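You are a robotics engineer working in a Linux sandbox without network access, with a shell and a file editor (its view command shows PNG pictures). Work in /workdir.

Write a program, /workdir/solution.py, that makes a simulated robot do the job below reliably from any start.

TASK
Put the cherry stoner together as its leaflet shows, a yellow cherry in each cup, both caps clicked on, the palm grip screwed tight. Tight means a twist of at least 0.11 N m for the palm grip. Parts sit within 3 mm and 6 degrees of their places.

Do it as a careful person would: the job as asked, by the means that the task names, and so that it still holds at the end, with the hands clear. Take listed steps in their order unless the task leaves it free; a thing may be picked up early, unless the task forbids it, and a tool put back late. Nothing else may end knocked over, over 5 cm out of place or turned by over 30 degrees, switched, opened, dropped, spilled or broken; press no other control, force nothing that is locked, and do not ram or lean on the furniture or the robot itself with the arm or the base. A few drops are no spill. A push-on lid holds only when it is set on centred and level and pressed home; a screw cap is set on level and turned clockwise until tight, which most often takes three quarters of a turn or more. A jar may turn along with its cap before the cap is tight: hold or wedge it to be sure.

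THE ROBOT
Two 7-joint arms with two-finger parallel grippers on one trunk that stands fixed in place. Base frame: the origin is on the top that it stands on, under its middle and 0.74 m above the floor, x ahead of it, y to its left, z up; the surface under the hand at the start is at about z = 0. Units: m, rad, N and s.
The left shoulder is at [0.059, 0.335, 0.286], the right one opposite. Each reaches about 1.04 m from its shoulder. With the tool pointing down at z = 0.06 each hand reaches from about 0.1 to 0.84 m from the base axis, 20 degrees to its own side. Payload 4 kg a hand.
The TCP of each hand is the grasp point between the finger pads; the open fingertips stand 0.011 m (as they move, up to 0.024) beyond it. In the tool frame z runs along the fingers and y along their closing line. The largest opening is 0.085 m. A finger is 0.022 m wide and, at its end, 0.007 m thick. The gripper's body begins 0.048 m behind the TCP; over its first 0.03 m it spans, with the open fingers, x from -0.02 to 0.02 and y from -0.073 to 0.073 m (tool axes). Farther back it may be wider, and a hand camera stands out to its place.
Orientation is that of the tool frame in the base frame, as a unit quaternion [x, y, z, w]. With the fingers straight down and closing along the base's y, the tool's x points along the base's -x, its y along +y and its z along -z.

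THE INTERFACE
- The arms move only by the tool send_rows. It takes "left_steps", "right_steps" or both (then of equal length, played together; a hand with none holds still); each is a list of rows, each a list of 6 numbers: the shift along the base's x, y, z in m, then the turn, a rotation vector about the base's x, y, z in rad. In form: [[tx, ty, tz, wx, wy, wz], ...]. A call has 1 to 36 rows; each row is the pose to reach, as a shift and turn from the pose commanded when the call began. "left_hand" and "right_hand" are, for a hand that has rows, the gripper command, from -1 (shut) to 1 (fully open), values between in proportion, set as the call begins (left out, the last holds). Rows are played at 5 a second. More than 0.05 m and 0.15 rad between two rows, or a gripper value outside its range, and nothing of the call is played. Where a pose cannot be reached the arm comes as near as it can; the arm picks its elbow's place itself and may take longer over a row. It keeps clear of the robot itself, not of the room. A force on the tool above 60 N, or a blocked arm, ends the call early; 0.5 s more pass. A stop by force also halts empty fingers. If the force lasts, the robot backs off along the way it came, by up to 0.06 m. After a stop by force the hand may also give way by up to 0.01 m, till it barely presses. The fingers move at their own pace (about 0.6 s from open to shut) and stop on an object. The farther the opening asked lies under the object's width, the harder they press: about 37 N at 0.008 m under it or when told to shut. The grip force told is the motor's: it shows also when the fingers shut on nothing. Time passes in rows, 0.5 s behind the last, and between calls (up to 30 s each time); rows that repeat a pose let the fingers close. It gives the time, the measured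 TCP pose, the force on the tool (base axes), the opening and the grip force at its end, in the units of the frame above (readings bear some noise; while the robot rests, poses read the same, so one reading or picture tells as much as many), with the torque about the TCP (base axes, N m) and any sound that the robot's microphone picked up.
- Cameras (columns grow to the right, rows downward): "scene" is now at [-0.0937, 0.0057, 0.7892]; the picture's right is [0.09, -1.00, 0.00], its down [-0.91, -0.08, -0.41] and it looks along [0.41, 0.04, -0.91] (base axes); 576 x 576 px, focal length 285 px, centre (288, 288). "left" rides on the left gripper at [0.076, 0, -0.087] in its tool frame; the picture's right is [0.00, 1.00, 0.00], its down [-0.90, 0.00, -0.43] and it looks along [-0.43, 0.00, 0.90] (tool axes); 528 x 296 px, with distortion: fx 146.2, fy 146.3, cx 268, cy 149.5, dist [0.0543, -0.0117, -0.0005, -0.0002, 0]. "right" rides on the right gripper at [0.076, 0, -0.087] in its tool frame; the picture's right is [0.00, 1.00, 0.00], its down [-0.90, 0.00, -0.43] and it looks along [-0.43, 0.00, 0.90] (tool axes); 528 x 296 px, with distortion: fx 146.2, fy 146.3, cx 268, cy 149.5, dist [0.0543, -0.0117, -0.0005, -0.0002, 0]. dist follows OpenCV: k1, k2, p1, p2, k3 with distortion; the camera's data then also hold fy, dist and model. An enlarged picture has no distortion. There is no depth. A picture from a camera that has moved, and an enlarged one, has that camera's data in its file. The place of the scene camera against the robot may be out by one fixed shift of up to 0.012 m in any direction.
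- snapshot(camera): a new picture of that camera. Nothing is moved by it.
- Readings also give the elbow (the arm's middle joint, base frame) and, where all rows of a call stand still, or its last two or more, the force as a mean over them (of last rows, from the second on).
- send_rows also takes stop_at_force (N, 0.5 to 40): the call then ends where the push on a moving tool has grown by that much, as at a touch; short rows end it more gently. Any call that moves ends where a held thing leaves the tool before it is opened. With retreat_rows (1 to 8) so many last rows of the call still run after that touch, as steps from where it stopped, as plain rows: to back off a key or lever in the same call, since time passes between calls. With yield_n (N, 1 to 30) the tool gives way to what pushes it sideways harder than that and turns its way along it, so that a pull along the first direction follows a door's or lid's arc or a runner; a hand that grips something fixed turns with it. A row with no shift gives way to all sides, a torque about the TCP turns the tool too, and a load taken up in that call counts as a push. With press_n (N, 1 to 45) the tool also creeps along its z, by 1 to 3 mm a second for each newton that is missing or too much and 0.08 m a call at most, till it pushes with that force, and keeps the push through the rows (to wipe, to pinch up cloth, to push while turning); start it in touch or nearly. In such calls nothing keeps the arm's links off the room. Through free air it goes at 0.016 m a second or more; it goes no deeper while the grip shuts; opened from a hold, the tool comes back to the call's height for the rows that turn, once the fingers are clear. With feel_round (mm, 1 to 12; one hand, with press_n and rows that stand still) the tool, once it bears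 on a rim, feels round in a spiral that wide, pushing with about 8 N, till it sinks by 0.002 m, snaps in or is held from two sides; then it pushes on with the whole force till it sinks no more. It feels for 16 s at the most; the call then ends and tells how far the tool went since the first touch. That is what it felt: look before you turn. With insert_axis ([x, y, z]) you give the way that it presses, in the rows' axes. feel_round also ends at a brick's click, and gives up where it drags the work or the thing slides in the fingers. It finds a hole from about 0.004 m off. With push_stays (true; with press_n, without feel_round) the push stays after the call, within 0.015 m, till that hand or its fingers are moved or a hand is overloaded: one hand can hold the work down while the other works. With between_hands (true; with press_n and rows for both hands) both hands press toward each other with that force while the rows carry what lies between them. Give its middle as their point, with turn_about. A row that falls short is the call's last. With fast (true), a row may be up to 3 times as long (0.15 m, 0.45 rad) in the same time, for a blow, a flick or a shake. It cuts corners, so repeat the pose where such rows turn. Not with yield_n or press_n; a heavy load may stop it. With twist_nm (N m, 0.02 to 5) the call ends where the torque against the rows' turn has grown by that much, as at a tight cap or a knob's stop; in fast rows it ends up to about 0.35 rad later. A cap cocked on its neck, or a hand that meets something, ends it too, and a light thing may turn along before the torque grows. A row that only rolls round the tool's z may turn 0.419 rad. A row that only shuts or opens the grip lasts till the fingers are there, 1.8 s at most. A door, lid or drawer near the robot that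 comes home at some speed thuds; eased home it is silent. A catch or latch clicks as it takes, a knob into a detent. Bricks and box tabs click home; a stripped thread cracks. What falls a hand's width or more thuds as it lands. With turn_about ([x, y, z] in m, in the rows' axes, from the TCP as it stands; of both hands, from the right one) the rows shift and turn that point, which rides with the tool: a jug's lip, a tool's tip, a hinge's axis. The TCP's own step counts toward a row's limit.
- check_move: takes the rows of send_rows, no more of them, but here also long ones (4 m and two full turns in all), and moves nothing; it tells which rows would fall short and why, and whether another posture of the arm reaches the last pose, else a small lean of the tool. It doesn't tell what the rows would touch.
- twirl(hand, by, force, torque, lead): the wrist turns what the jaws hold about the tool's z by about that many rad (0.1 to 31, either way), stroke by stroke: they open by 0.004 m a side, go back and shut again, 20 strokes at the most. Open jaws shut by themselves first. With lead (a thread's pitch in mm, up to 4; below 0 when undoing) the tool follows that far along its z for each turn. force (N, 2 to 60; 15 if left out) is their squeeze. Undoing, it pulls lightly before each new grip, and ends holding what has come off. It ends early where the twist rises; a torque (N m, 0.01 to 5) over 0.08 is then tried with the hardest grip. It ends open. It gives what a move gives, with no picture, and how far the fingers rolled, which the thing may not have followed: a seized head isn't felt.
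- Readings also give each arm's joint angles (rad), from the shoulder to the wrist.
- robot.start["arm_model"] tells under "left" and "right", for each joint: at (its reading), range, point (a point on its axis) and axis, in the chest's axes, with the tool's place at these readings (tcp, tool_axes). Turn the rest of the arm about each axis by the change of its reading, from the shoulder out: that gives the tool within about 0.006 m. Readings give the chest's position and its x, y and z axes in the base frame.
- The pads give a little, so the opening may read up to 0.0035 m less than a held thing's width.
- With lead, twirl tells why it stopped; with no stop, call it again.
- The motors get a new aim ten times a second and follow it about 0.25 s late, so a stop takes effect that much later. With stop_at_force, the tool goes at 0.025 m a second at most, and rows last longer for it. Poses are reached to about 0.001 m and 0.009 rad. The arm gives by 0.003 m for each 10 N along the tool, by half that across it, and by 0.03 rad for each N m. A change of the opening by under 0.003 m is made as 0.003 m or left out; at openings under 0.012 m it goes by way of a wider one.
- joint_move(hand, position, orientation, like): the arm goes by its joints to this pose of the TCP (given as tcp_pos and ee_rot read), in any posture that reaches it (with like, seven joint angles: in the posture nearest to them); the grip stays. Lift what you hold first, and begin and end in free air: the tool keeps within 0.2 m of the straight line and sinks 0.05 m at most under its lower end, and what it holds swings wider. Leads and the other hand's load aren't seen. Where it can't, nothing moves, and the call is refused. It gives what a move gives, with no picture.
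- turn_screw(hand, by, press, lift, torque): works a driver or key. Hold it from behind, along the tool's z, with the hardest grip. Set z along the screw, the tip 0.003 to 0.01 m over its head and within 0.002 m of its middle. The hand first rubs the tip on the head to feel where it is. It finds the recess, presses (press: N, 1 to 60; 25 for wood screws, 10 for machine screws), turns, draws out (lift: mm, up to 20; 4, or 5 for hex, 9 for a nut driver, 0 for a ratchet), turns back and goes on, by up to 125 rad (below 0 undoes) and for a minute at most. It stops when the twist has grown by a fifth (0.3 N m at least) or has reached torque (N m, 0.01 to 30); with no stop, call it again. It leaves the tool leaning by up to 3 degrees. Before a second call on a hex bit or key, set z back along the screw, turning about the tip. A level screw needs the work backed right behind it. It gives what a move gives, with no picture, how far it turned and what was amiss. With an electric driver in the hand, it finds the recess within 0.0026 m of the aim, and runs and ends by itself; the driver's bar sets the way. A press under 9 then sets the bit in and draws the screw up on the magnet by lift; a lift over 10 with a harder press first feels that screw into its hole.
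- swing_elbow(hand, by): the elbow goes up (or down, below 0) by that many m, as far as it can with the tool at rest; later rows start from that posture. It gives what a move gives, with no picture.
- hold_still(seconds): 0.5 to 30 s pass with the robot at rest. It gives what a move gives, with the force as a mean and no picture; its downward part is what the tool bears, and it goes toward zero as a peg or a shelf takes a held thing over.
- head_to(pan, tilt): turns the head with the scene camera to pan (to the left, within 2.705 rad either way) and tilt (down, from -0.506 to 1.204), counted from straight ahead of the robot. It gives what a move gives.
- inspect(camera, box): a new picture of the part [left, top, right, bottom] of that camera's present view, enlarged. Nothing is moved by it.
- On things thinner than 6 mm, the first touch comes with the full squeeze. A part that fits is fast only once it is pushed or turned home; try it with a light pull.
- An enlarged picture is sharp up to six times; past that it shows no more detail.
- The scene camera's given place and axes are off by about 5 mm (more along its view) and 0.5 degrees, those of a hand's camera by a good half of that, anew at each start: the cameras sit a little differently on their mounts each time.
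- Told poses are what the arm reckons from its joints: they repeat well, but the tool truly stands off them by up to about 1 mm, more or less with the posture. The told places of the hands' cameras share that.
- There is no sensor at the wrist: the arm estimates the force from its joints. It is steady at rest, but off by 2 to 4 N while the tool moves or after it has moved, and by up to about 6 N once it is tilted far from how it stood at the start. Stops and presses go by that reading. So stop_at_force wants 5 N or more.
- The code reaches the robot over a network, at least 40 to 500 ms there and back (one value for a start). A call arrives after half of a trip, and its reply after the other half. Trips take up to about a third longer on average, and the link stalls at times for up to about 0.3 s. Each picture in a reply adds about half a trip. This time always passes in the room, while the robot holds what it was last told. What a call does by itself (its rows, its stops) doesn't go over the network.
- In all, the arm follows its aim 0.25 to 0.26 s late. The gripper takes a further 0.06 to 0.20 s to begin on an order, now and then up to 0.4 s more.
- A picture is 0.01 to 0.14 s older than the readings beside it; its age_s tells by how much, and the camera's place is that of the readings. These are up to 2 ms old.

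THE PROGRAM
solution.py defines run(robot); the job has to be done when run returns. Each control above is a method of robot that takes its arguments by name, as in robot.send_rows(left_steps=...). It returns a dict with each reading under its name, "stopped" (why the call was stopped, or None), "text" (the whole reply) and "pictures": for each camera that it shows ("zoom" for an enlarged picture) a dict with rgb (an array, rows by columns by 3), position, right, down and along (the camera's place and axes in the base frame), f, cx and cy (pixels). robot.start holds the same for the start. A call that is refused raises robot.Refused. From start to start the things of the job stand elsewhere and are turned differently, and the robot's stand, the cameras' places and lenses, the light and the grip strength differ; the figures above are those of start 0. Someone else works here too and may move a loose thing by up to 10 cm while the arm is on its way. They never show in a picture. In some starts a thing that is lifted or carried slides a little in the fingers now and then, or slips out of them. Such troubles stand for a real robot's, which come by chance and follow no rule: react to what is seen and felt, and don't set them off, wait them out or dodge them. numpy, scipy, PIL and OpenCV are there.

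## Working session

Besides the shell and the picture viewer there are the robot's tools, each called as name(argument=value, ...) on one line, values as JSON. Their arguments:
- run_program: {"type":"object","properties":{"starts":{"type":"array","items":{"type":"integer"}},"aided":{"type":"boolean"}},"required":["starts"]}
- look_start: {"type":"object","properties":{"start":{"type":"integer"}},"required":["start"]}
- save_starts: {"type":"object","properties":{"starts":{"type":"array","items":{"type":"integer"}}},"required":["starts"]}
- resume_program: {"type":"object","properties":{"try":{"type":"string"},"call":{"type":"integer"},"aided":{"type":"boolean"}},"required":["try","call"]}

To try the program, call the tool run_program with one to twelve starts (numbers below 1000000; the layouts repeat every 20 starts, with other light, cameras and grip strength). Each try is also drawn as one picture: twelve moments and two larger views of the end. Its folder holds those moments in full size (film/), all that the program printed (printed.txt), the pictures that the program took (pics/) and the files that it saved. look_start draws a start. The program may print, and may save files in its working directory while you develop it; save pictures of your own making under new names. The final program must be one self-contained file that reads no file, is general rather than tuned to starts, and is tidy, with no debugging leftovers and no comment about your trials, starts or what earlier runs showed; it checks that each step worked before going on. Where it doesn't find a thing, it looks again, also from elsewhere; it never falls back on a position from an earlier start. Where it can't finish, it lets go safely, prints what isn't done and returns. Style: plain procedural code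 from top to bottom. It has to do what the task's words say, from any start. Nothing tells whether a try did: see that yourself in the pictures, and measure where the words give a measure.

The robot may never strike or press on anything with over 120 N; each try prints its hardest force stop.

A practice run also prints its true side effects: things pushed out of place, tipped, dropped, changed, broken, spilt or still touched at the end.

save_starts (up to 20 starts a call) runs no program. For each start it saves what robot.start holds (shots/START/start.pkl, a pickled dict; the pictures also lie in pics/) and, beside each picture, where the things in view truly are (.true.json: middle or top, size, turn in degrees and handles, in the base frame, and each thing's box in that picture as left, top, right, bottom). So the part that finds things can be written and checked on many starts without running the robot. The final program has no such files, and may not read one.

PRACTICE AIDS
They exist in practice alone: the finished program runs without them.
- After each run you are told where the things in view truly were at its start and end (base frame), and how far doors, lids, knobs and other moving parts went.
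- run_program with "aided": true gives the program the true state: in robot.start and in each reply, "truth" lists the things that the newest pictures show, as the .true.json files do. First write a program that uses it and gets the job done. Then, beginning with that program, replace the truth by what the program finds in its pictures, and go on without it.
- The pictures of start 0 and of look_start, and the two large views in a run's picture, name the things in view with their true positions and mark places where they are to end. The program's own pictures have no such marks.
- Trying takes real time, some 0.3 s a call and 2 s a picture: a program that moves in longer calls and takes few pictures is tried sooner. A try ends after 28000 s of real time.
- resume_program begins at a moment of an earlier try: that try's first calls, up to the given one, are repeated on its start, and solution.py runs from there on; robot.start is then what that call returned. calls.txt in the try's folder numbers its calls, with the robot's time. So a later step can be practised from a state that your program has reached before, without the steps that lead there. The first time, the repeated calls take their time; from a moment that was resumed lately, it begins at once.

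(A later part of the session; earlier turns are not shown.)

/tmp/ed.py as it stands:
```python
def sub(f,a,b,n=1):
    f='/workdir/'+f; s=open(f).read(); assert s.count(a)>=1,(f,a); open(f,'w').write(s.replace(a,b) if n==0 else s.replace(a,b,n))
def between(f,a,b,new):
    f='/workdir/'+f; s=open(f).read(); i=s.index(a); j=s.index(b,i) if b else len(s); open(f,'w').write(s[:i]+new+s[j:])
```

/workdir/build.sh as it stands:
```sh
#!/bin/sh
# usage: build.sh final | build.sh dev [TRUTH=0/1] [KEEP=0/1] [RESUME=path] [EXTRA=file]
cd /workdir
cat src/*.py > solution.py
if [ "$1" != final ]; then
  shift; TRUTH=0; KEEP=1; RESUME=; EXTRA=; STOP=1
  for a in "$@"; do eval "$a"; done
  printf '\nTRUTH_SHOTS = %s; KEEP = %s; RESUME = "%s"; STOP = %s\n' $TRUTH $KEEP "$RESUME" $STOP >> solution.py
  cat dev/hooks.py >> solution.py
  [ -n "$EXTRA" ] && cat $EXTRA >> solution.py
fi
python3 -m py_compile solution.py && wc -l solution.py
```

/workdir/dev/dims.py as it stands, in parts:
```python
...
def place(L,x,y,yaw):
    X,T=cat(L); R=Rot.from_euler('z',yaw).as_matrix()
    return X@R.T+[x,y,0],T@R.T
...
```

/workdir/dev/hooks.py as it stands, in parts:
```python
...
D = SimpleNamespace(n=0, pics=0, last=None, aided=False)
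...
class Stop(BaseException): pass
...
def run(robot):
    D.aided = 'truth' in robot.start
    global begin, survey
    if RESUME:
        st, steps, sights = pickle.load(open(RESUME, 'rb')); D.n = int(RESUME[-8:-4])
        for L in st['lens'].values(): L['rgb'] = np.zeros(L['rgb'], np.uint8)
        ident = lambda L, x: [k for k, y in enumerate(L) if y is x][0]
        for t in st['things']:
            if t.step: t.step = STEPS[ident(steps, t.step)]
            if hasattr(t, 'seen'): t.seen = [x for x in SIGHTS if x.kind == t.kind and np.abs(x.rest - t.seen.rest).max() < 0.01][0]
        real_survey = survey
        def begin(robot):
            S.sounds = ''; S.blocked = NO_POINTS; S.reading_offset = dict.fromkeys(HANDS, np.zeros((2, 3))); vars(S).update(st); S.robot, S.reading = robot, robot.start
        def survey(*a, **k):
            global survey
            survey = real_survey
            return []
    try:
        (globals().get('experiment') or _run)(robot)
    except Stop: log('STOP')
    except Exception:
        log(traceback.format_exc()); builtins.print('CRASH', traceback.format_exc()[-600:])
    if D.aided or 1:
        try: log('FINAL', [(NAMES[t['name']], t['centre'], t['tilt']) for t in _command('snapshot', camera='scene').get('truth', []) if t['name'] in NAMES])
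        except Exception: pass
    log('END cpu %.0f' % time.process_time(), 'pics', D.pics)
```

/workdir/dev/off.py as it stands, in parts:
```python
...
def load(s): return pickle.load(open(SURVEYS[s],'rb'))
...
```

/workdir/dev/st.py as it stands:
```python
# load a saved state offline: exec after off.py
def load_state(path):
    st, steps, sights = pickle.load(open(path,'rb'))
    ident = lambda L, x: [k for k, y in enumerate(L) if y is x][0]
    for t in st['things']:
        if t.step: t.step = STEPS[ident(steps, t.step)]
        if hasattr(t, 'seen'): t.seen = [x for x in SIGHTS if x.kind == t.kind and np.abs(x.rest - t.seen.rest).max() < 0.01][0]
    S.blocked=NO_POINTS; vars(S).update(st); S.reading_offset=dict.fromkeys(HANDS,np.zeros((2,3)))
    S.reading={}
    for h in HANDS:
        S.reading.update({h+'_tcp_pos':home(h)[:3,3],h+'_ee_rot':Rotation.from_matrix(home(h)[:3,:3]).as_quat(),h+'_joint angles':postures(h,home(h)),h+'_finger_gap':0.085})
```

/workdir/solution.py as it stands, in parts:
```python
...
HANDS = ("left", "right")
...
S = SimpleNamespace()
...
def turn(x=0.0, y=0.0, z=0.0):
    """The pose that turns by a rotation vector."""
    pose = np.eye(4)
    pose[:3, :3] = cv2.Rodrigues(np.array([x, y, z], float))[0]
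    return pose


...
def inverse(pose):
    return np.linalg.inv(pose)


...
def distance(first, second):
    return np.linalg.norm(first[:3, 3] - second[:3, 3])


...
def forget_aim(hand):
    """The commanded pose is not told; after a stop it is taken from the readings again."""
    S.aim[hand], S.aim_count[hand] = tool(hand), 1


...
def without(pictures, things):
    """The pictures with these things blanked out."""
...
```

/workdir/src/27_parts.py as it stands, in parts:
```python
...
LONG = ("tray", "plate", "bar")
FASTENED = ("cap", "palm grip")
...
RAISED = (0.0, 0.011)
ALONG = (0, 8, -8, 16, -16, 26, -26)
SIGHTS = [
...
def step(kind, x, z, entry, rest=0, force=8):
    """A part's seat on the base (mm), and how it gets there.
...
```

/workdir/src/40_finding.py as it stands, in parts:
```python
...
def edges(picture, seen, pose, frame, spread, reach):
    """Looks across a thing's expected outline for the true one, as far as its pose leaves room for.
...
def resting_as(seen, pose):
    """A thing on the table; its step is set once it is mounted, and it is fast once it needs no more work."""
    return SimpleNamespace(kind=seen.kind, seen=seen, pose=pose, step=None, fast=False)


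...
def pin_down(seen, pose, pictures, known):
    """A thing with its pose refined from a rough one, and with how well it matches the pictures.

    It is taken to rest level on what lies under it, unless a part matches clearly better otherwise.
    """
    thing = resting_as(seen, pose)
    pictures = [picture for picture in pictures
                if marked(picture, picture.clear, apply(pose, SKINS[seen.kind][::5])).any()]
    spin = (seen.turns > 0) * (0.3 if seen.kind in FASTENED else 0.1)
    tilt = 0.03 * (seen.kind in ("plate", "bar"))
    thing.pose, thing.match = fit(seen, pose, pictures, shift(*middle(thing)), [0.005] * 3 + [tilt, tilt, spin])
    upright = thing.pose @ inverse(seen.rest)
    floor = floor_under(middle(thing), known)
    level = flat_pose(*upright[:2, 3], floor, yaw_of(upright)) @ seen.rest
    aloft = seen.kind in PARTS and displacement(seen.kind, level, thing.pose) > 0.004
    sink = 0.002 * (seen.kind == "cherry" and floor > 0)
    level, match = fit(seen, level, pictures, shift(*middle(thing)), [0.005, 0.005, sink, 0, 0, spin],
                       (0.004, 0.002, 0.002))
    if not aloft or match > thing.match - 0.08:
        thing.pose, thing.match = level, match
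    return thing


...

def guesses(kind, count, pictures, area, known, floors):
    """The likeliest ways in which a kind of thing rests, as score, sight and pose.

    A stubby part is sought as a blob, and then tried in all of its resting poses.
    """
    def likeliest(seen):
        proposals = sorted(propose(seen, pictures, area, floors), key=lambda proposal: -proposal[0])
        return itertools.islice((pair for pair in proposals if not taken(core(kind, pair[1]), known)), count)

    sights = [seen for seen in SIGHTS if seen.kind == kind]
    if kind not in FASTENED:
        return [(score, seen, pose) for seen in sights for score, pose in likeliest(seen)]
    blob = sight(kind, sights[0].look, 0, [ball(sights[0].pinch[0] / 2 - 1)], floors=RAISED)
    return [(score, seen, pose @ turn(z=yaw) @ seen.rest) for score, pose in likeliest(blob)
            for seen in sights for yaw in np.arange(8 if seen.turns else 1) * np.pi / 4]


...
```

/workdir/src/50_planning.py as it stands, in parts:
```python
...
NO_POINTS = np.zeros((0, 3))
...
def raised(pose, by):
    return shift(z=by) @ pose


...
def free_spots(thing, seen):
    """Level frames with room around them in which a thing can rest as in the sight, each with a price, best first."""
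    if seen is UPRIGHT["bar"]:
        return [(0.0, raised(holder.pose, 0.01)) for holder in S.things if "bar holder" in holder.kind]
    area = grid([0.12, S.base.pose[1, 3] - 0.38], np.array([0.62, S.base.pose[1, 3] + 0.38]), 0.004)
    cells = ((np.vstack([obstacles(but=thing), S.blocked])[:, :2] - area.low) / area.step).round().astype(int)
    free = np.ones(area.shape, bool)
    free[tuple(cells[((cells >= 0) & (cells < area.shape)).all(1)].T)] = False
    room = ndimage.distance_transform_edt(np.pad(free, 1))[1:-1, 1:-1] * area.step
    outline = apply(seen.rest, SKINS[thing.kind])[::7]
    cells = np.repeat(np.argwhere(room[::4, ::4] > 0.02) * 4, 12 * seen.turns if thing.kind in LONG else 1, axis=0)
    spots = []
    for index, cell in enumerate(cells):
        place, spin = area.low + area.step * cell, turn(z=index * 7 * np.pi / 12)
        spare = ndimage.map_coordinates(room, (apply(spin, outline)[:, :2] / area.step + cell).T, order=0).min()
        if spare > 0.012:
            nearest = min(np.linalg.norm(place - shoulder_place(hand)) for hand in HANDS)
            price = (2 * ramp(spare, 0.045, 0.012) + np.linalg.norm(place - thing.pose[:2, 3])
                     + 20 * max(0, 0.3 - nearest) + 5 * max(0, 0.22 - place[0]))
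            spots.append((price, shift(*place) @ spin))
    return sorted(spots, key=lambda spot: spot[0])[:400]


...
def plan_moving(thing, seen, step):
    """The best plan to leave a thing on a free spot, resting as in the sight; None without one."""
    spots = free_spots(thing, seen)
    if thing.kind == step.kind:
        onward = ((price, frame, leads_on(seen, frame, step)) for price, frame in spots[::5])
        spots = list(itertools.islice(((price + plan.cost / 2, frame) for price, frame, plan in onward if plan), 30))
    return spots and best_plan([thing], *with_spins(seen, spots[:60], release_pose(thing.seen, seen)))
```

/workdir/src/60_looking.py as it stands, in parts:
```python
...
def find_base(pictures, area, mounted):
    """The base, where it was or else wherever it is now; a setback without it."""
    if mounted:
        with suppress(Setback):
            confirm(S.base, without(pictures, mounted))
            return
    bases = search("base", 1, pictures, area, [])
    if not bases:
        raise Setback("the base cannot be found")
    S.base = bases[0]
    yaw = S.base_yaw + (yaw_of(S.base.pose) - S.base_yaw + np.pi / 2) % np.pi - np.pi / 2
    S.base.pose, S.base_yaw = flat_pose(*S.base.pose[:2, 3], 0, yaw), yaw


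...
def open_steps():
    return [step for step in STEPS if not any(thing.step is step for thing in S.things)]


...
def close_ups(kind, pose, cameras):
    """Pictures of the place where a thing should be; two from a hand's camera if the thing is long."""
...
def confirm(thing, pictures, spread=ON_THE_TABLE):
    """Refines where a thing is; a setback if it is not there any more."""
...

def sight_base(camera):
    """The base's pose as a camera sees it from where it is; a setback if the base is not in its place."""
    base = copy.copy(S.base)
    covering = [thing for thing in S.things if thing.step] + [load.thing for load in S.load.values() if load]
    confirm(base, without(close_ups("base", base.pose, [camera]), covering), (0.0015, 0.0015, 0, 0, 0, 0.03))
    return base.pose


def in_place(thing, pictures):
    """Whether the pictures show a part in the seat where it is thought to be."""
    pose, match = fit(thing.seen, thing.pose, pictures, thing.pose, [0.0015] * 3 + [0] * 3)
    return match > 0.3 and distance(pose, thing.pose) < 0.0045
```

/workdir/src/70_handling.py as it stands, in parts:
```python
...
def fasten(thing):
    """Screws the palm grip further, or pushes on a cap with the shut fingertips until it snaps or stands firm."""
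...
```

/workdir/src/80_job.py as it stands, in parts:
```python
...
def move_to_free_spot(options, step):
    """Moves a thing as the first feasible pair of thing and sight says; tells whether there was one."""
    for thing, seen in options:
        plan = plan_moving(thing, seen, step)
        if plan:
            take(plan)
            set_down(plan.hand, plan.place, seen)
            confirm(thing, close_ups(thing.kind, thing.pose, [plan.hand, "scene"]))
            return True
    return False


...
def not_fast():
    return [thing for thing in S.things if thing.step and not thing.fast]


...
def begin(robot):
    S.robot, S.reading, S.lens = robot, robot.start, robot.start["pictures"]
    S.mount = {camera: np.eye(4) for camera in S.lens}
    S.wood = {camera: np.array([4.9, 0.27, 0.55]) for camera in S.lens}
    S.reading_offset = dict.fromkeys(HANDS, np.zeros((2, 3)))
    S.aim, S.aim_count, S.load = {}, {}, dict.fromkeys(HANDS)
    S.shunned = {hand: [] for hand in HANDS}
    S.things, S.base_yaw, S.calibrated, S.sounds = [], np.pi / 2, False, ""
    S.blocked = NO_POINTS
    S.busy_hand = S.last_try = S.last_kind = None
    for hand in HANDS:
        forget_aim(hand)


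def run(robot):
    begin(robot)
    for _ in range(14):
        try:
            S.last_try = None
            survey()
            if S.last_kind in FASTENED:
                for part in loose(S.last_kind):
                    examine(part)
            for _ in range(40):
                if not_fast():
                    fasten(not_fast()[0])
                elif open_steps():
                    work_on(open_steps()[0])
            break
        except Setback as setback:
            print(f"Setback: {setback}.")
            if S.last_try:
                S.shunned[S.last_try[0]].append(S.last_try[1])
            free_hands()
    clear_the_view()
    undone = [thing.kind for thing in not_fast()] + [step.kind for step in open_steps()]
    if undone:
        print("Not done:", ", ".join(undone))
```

View /tmp/a.png

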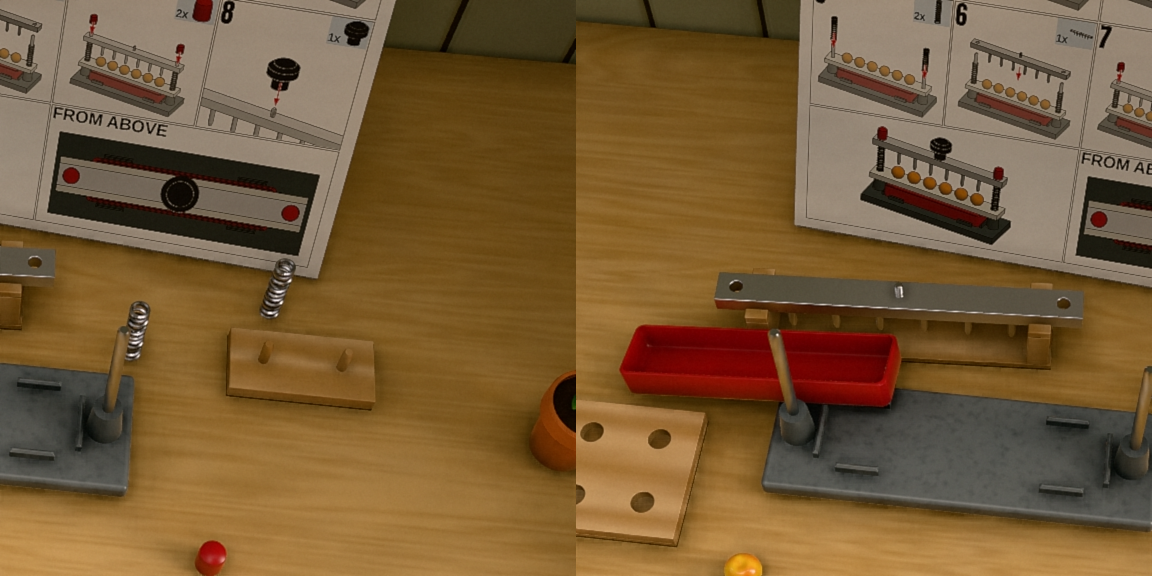

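```bash
cd /workdir && cat > /tmp/e.py <<'EOF'
exec(open('/tmp/ed.py').read())
sub('src/27_parts.py','ALONG = (0, 8, -8, 16, -16, 26, -26)','ALONG = (0, 8, -8, 16, -16, 26, -26, 48, -48, 75, -75)')
sub('src/40_finding.py','''tilt = 0.03 * (seen.kind in ("plate", "bar"))''','''tilt = 0.03 * (seen.kind in LONG)''')
sub('src/40_finding.py','''    if kind not in FASTENED:
        return [(score, seen, pose) for seen in sights for score, pose in likeliest(seen)]
''','''    if kind not in FASTENED:
        return [(score, seen, pitched(seen, pose, pitch))
                for seen in sights for rank, (score, pose) in enumerate(likeliest(seen))
                for pitch in ((0, -0.12, 0.12) if kind in LONG and rank < 2 else (0,))]
''')
sub('src/40_finding.py','''    A stubby part is sought as a blob, and then tried in all of its resting poses.
''','''    A long part is also tried with either end raised. A stubby part is sought as a blob, and then
    tried in all of its resting poses.
''')
sub('src/40_finding.py','''def guesses(''','''def pitched(seen, pose, pitch):
    """A resting pose with one end raised."""
    frame = pose @ inverse(seen.rest)
    frame[2, 3] = max(frame[2, 3], 0.11 * abs(pitch))
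    return frame @ turn(y=pitch) @ seen.rest


def guesses(''')
sub('src/40_finding.py','pose=pose, step=None, fast=False)','pose=pose, step=None, fast=False, moves=0)')
sub('src/60_looking.py','''    if mounted:
        with suppress''','''    if S.base:
        with suppress''')
between('src/60_looking.py','def sight_base','def in_place','''def sight_base(camera):
    """The base's pose as a camera sees it, if it does; a setback if it shows that the base is not in its place."""
    base, spread = copy.copy(S.base), (0.0015, 0.0015, 0, 0, 0, 0.03)
    covering = [thing for thing in S.things if thing.step] + [load.thing for load in S.load.values() if load]
    pictures = without(close_ups("base", base.pose, [camera]), covering)
    if sum(len(edges(picture, base.seen, base.pose, base.pose, spread, 0.002)) for picture in pictures) > 40:
        confirm(base, pictures, spread)
    return base.pose


''')
sub('src/80_job.py','''        plan = plan_moving(thing, seen, step)
        if plan:
''','''        plan = thing.moves < 3 and plan_moving(thing, seen, step)
        if plan:
            thing.moves += 1
''')
sub('src/80_job.py','''            for _ in range(40):
                if not_fast():
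                    fasten(not_fast()[0])
                elif open_steps():
                    work_on(open_steps()[0])
''','''            while not_fast() or open_steps():
                if not_fast():
                    fasten(not_fast()[0])
                else:
                    work_on(open_steps()[0])
''')
sub('src/80_job.py','S.busy_hand = S.last_try','S.base = S.busy_hand = S.last_try')
sub('src/50_planning.py','''        return [(0.0, raised(holder.pose, 0.01)) for holder in S.things if "bar holder" in holder.kind]''',
'''        return [(0.0, raised(holder.pose, 0.01)) for holder in S.things
                if "bar holder" in holder.kind and distance(holder.pose, thing.pose) > 0.02]''')
sub('dev/hooks.py',"""            survey = real_survey
            return []""","""            survey = real_survey
            if globals().get('RESURVEY'): survey()""")
sub('dev/hooks.py',"            if t.step: t.step","            t.moves = 0\n            if t.step: t.step")
sub('dev/hooks.py',"            S.sounds = ''; S.blocked = NO_POINTS; S.reading_offset = dict.fromkeys(HANDS, np.zeros((2, 3))); vars(S).update(st); S.robot, S.reading = robot, robot.start",
"            S.sounds = ''; S.blocked = NO_POINTS; S.reading_offset = dict.fromkeys(HANDS, np.zeros((2, 3))); vars(S).update(st); S.robot, S.reading = robot, robot.start\n            if globals().get('RESURVEY'): D.n = RESURVEY; S.last_kind = open_steps()[0].kind; S.busy_hand = None; [forget_aim(h) for h in HANDS]")
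sub('dev/st.py',"        if t.step: t.step","        t.moves=0\n        if t.step: t.step")
EOF
python3 /tmp/e.py; grep -n "def mount" -B1 -A3 src/70_handling.py | head -3; ./build.sh dev TRUTH=0 STOP=3 RESUME=/workdir/runs/031_start89/state0048.pkl; echo "RESURVEY = 68" >> solution.py; cat > dev/until.py <<'EOF'

_work_on = work_on
def work_on(step):
    if step.kind == UNTIL: raise Stop()
    _work_on(step)
EOF
cat dev/until.py >> solution.py; echo "UNTIL = 'cherry'" >> solution.py
```

```text
262-
263:def mount(plan, step):
264-    """Takes a part and puts it in its seat; the hand sights the base first if the part would hide it."""
1907 solution.py
```

resume_program(try="runs/031_start89", call=68, aided=true)

```text
start 89: the program ran to its end; ended at 250 s after 144 calls; force stops 0; side effects: none; picture: runs/032_start89/film.png
truly, at the start (base frame, m): stone tray middle [0.488, 0.385, 0.012], turned -133.0 degrees; cup plate middle [0.17, -0.001, 0.005], turned 91.0 degrees; yellow cherry middle [0.277, 0.434, 0.012], turned 173.0 degrees; yellow cherry middle [0.049, 0.233, 0.012], turned 55.0 degrees; yellow cherry middle [0.332, 0.479, 0.012], turned -149.0 degrees; yellow cherry middle [0.147, 0.338, 0.012], turned -75.0 degrees; yellow cherry middle [0.251, 0.214, 0.012], turned -87.0 degrees; yellow cherry middle [0.168, 0.281, 0.012], turned 12.0 degrees; return spring middle [0.477, -0.149, 0.028], turned 171.0 degrees; return spring middle [0.43, -0.052, 0.028], turned 170.0 degrees; punch bar middle [0.456, 0.138, 0.037], turned -87.0 degrees; post cap middle [0.275, -0.111, 0.01], turned 85.0 degrees; post cap middle [0.257, -0.292, 0.01], turned 13.0 degrees; palm grip middle [0.157, -0.224, 0.017], turned 110.0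 degrees; cherry holder middle [0.318, 0.34, 0.007], turned -90.0 degrees; spring holder middle [0.428, -0.17, 0.016], turned -90.0 degrees
truly, at the end (base frame, m): stone tray middle [0.358, 0.079, 0.029], turned 90.0 degrees; cup plate middle [0.357, 0.08, 0.049], turned 90.0 degrees; yellow cherry middle [0.277, 0.434, 0.012], turned 173.0 degrees; yellow cherry middle [0.049, 0.233, 0.012], turned 55.0 degrees; yellow cherry middle [0.332, 0.479, 0.012], turned -149.0 degrees; yellow cherry middle [0.147, 0.338, 0.012], turned -75.0 degrees; yellow cherry middle [0.251, 0.214, 0.012], turned -87.0 degrees; yellow cherry middle [0.168, 0.281, 0.012], turned 12.0 degrees; return spring middle [0.477, -0.149, 0.028], turned 171.0 degrees; return spring middle [0.43, -0.052, 0.028], turned 170.0 degrees; punch bar middle [0.456, 0.138, 0.037], turned -87.0 degrees; post cap middle [0.275, -0.111, 0.01], turned 85.0 degrees; post cap middle [0.257, -0.292, 0.01], turned 13.0 degrees; palm grip middle [0.157, -0.224, 0.017], turned 110.0 degrees; stoner base middle [0.358, 0.08, 0.068], turned -90.0 degrees; punch bar holder middle [0.456, 0.138, 0.023], turned -87.0 degrees
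```

```bash
cd /workdir && grep -v "inspect\|hand=1.0" runs/032_start89/log.txt | cut -c1-190 | head -40
```

```text
[116 124]   confirm base match 0.79 moved [-0.1, -0.5, -0.1] turned [0.0, -0.0, -0.0] (40 pics to #40)
[116 124] stock missing [] mounted 0 27.9s clutter 88 [('base', [357, 79, 0], 1.77), ('tray', [400, 227, 17], 1.56), ('plate', [169, 0, 0], 1.78), ('leaflet', [531, 24, 0], 1.12), ('bar', [4
[116 124] WORK tray [0.0, 0.0, 17.0]
[117 158]    rows left 21 hand=0.55 -> [356.7, 3.6, 186.6] gap 66.3 F [-0.5, 0.5, 1.1]  
[119 158]   confirm base match 0.72 moved [0.4, 0.0, 0.0] turned [0.0, 0.0, 0.1] (2 pics to #42)
[119 158]  plan tray left cost 4.82 (-75, 0, 0) gap 66.0 from [400.5, 227.2, 17.8] to [357.3, 4.0, 43.7]
[120 164]    rows left 27 hand=0.55 -> [418.7, 312.2, 160.5] gap 66.3 F [1.0, 0.1, 0.8]  
[121 167]    rows left 2 stop=8.0 -> [418.4, 311.6, 104.0] gap 66.3 F [1.0, 0.7, 1.4]  
[123 167]   confirm tray match 0.80 moved [-0.5, -1.7, -0.1] turned [0.0, 0.0, 0.2] (2 pics to #44)
[124 171]    rows left 3 stop=8.0 -> [405.7, 303.2, 35.2] gap 66.3 F [0.6, 0.1, 1.2]  
[126 171]   confirm tray match 0.83 moved [-0.0, 0.3, -1.1] turned [-0.0, -0.0, -0.1] (2 pics to #46)
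[127 173]    rows left 1 hand=-1.0 -> [406.5, 302.8, 35.8] gap 48.3 F [-0.1, -0.1, 4.0]  
[128 176]    rows left 2 stop=15 -> [413.6, 308.0, 105.1] gap 48.3 F [-0.6, 0.4, -0.8]  
[129 182]    rows left 28  -> [357.6, 3.7, 189.5] gap 48.3 F [1.3, 1.2, 0.3]  
[130 183]    rows left 1 stop=8.0 -> [357.7, 3.5, 186.1] gap 48.3 F [0.4, 0.5, 1.7]  
[133 183]   load SLID tray match 0.74 moved [0.7, -0.0, -3.9] turned [0.0, 0.0, -0.0] (3 pics to #49) 
[134 183]   confirm base match 0.91 moved [-0.3, 1.0, -0.0] turned [-0.0, -0.0, 0.1] (1 pics to #50)
[135 190]    rows left 4 stop=8.0 -> [357.5, 3.8, 61.9] gap 48.3 F [1.2, 0.9, 0.9]  
[138 190]   load  tray match 0.76 moved [0.6, -0.0, -0.1] turned [0.0, 0.0, -0.0] (3 pics to #53) 
[138 190]   feel to [357.8, 3.6, 47.2]
[139 192]    rows left 10 stop=6.0 -> [358.2, 4.4, 55.3] gap 48.3 F [0.0, 1.9, 3.1]  {'stopped': 'stopped in r..: the force on the tool changed ', 'stopped in row 8 (left hand)': 'the force 
[142 192]   load  tray match 0.80 moved [0.4, 0.0, 0.3] turned [0.2, -0.0, 0.0] (3 pics to #56) 
[143 194]    rows left 1 stop=12 -> [357.0, 2.9, 65.9] gap 48.3 F [1.2, 0.4, -0.2]  
[144 195]    rows left 2 stop=8.0 -> [355.8, 3.0, 62.1] gap 48.3 F [0.7, -0.3, 0.6]  
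[147 195]   load  tray match 0.74 moved [0.7, 0.0, -0.2] turned [0.1, 0.0, -0.0] (3 pics to #59) 
[147 195]   feel to [356.1, 3.6, 47.2]
[148 197]    rows left 10 stop=6.0 -> [356.2, 3.1, 56.2] gap 48.3 F [1.4, -0.3, 2.3]  {'stopped': 'stopped in r..: the force on the tool changed ', 'stopped in row 6 (left hand)': 'the force
[151 197]   load  tray match 0.75 moved [0.4, 0.0, 0.2] turned [0.4, 0.0, -0.0] (3 pics to #62) 
[152 198]    rows left 1 stop=12 -> [355.8, 4.1, 66.5] gap 48.3 F [0.5, 0.3, -0.5]  
[153 199]    rows left 2 stop=8.0 -> [359.1, 4.1, 62.0] gap 48.3 F [1.3, 0.1, 0.8]  
[156 199]   load  tray match 0.78 moved [0.6, 0.0, -0.1] turned [0.3, -0.0, 0.0] (3 pics to #65) 
[156 199]   feel to [359.5, 3.6, 47.2]
[157 202]    rows left 10 stop=6.0 -> [360.1, 4.7, 55.0] gap 48.3 F [0.3, 1.7, 2.3]  {'stopped': 'stopped in r..: the force on the tool changed ', 'stopped in row 8 (left hand)': 'the force 
[160 202]   load  tray match 0.80 moved [0.2, 0.0, 0.2] turned [0.0, -0.0, 0.0] (3 pics to #68) 
[161 204]    rows left 1 stop=12 -> [359.0, 2.6, 66.5] gap 48.3 F [0.6, 0.7, -0.1]  
[162 205]    rows left 2 stop=8.0 -> [357.1, 3.8, 61.8] gap 48.3 F [1.0, 1.2, 1.9]  
[165 205]   load  tray match 0.78 moved [0.6, 0.0, 0.2] turned [0.3, 0.0, -0.0] (3 pics to #71) 
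[165 205]   feel to [357.8, 3.6, 47.2]
[166 207]    rows left 10 stop=6.0 -> [357.9, 2.4, 56.0] gap 47.9 F [1.0, 0.8, 2.8]  {'stopped': 'stopped in r..: the force on the tool changed ', 'stopped in row 8 (left hand)': 'the force 
[169 207]   load  tray match 0.78 moved [0.4, 0.0, -0.2] turned [0.3, 0.0, -0.0] (3 pics to #74) 
```

```bash
cd /workdir && grep -v "inspect\|hand=1.0" runs/032_start89/log.txt | cut -c1-130 | sed -n '41,60p'
```

```text
[170 209]    rows left 1 stop=12 -> [357.8, 4.3, 65.8] gap 47.9 F [0.5, 0.9, 0.2]  
[171 210]    rows left 2 stop=8.0 -> [357.7, 5.7, 62.7] gap 47.9 F [0.6, 0.3, 1.1]  
[174 210]   load  tray match 0.75 moved [0.5, -0.0, -1.0] turned [-0.2, 0.0, -0.0] (3 pics to #77) 
[174 210]   feel to [357.8, 5.3, 47.2]
[175 213]    rows left 11 stop=6.0 -> [357.9, 5.1, 48.0] gap 47.9 F [0.9, 0.0, 3.2]  
[176 214]    rows left 1 hand=0.34 -> [357.9, 6.2, 47.0] gap 57.1 F [1.9, 0.5, 1.2]  
[177 217]    rows left 2 stop=8.0 -> [357.4, 6.1, 117.2] gap 57.1 F [0.5, -0.4, -0.3]  
[180 217]   in_place True tray match 0.73 moved [1.3, 0.2, 0.9] turned [-0.0, 0.0, 0.0] (3 pics to #80)
[180 217] WORK plate [0.0, 0.0, 44.0]
[181 220]    rows left 7 hand=0.32 -> [356.7, 79.1, 183.7] gap 57.1 F [0.9, 0.3, 1.1]  
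[183 220]   confirm base match 0.94 moved [0.3, 0.3, 0.0] turned [0.0, 0.0, 0.1] (2 pics to #82)
[183 220]  plan plate left cost 0.31 (0, 0, 0) gap 56.0 from [169.8, -0.9, -0.0] to [357.5, 79.0, 68.2]
[184 222]    rows left 9 hand=0.32 -> [169.7, -0.3, 100.0] gap 57.1 F [0.6, 1.5, 1.1]  
[185 223]    rows left 1 stop=8.0 -> [169.9, -0.4, 93.6] gap 57.1 F [-0.2, 1.3, 0.5]  
[187 223]   confirm plate match 0.98 moved [0.2, -0.8, 0.0] turned [-0.0, -0.0, -0.1] (2 pics to #84)
[188 227]    rows left 3 stop=8.0 -> [170.0, -1.7, 24.3] gap 57.1 F [1.0, 0.3, 2.3]  
[190 227]   confirm plate match 0.98 moved [-0.1, 0.0, -0.0] turned [-0.0, -0.0, 0.0] (2 pics to #86)
[191 228]    rows left 1 hand=-1.0 -> [170.0, -1.8, 24.2] gap 38.1 F [1.3, 0.3, 1.7]  
[192 232]    rows left 2 stop=15 -> [169.5, -2.0, 94.2] gap 38.1 F [0.8, -0.7, -0.1]  
[193 234]    rows left 10  -> [357.7, 79.8, 185.0] gap 38.1 F [2.2, -0.6, -0.9]  
```

```bash
cd /workdir && ./build.sh dev TRUTH=0 STOP=9
```

```text
1907 solution.py
```

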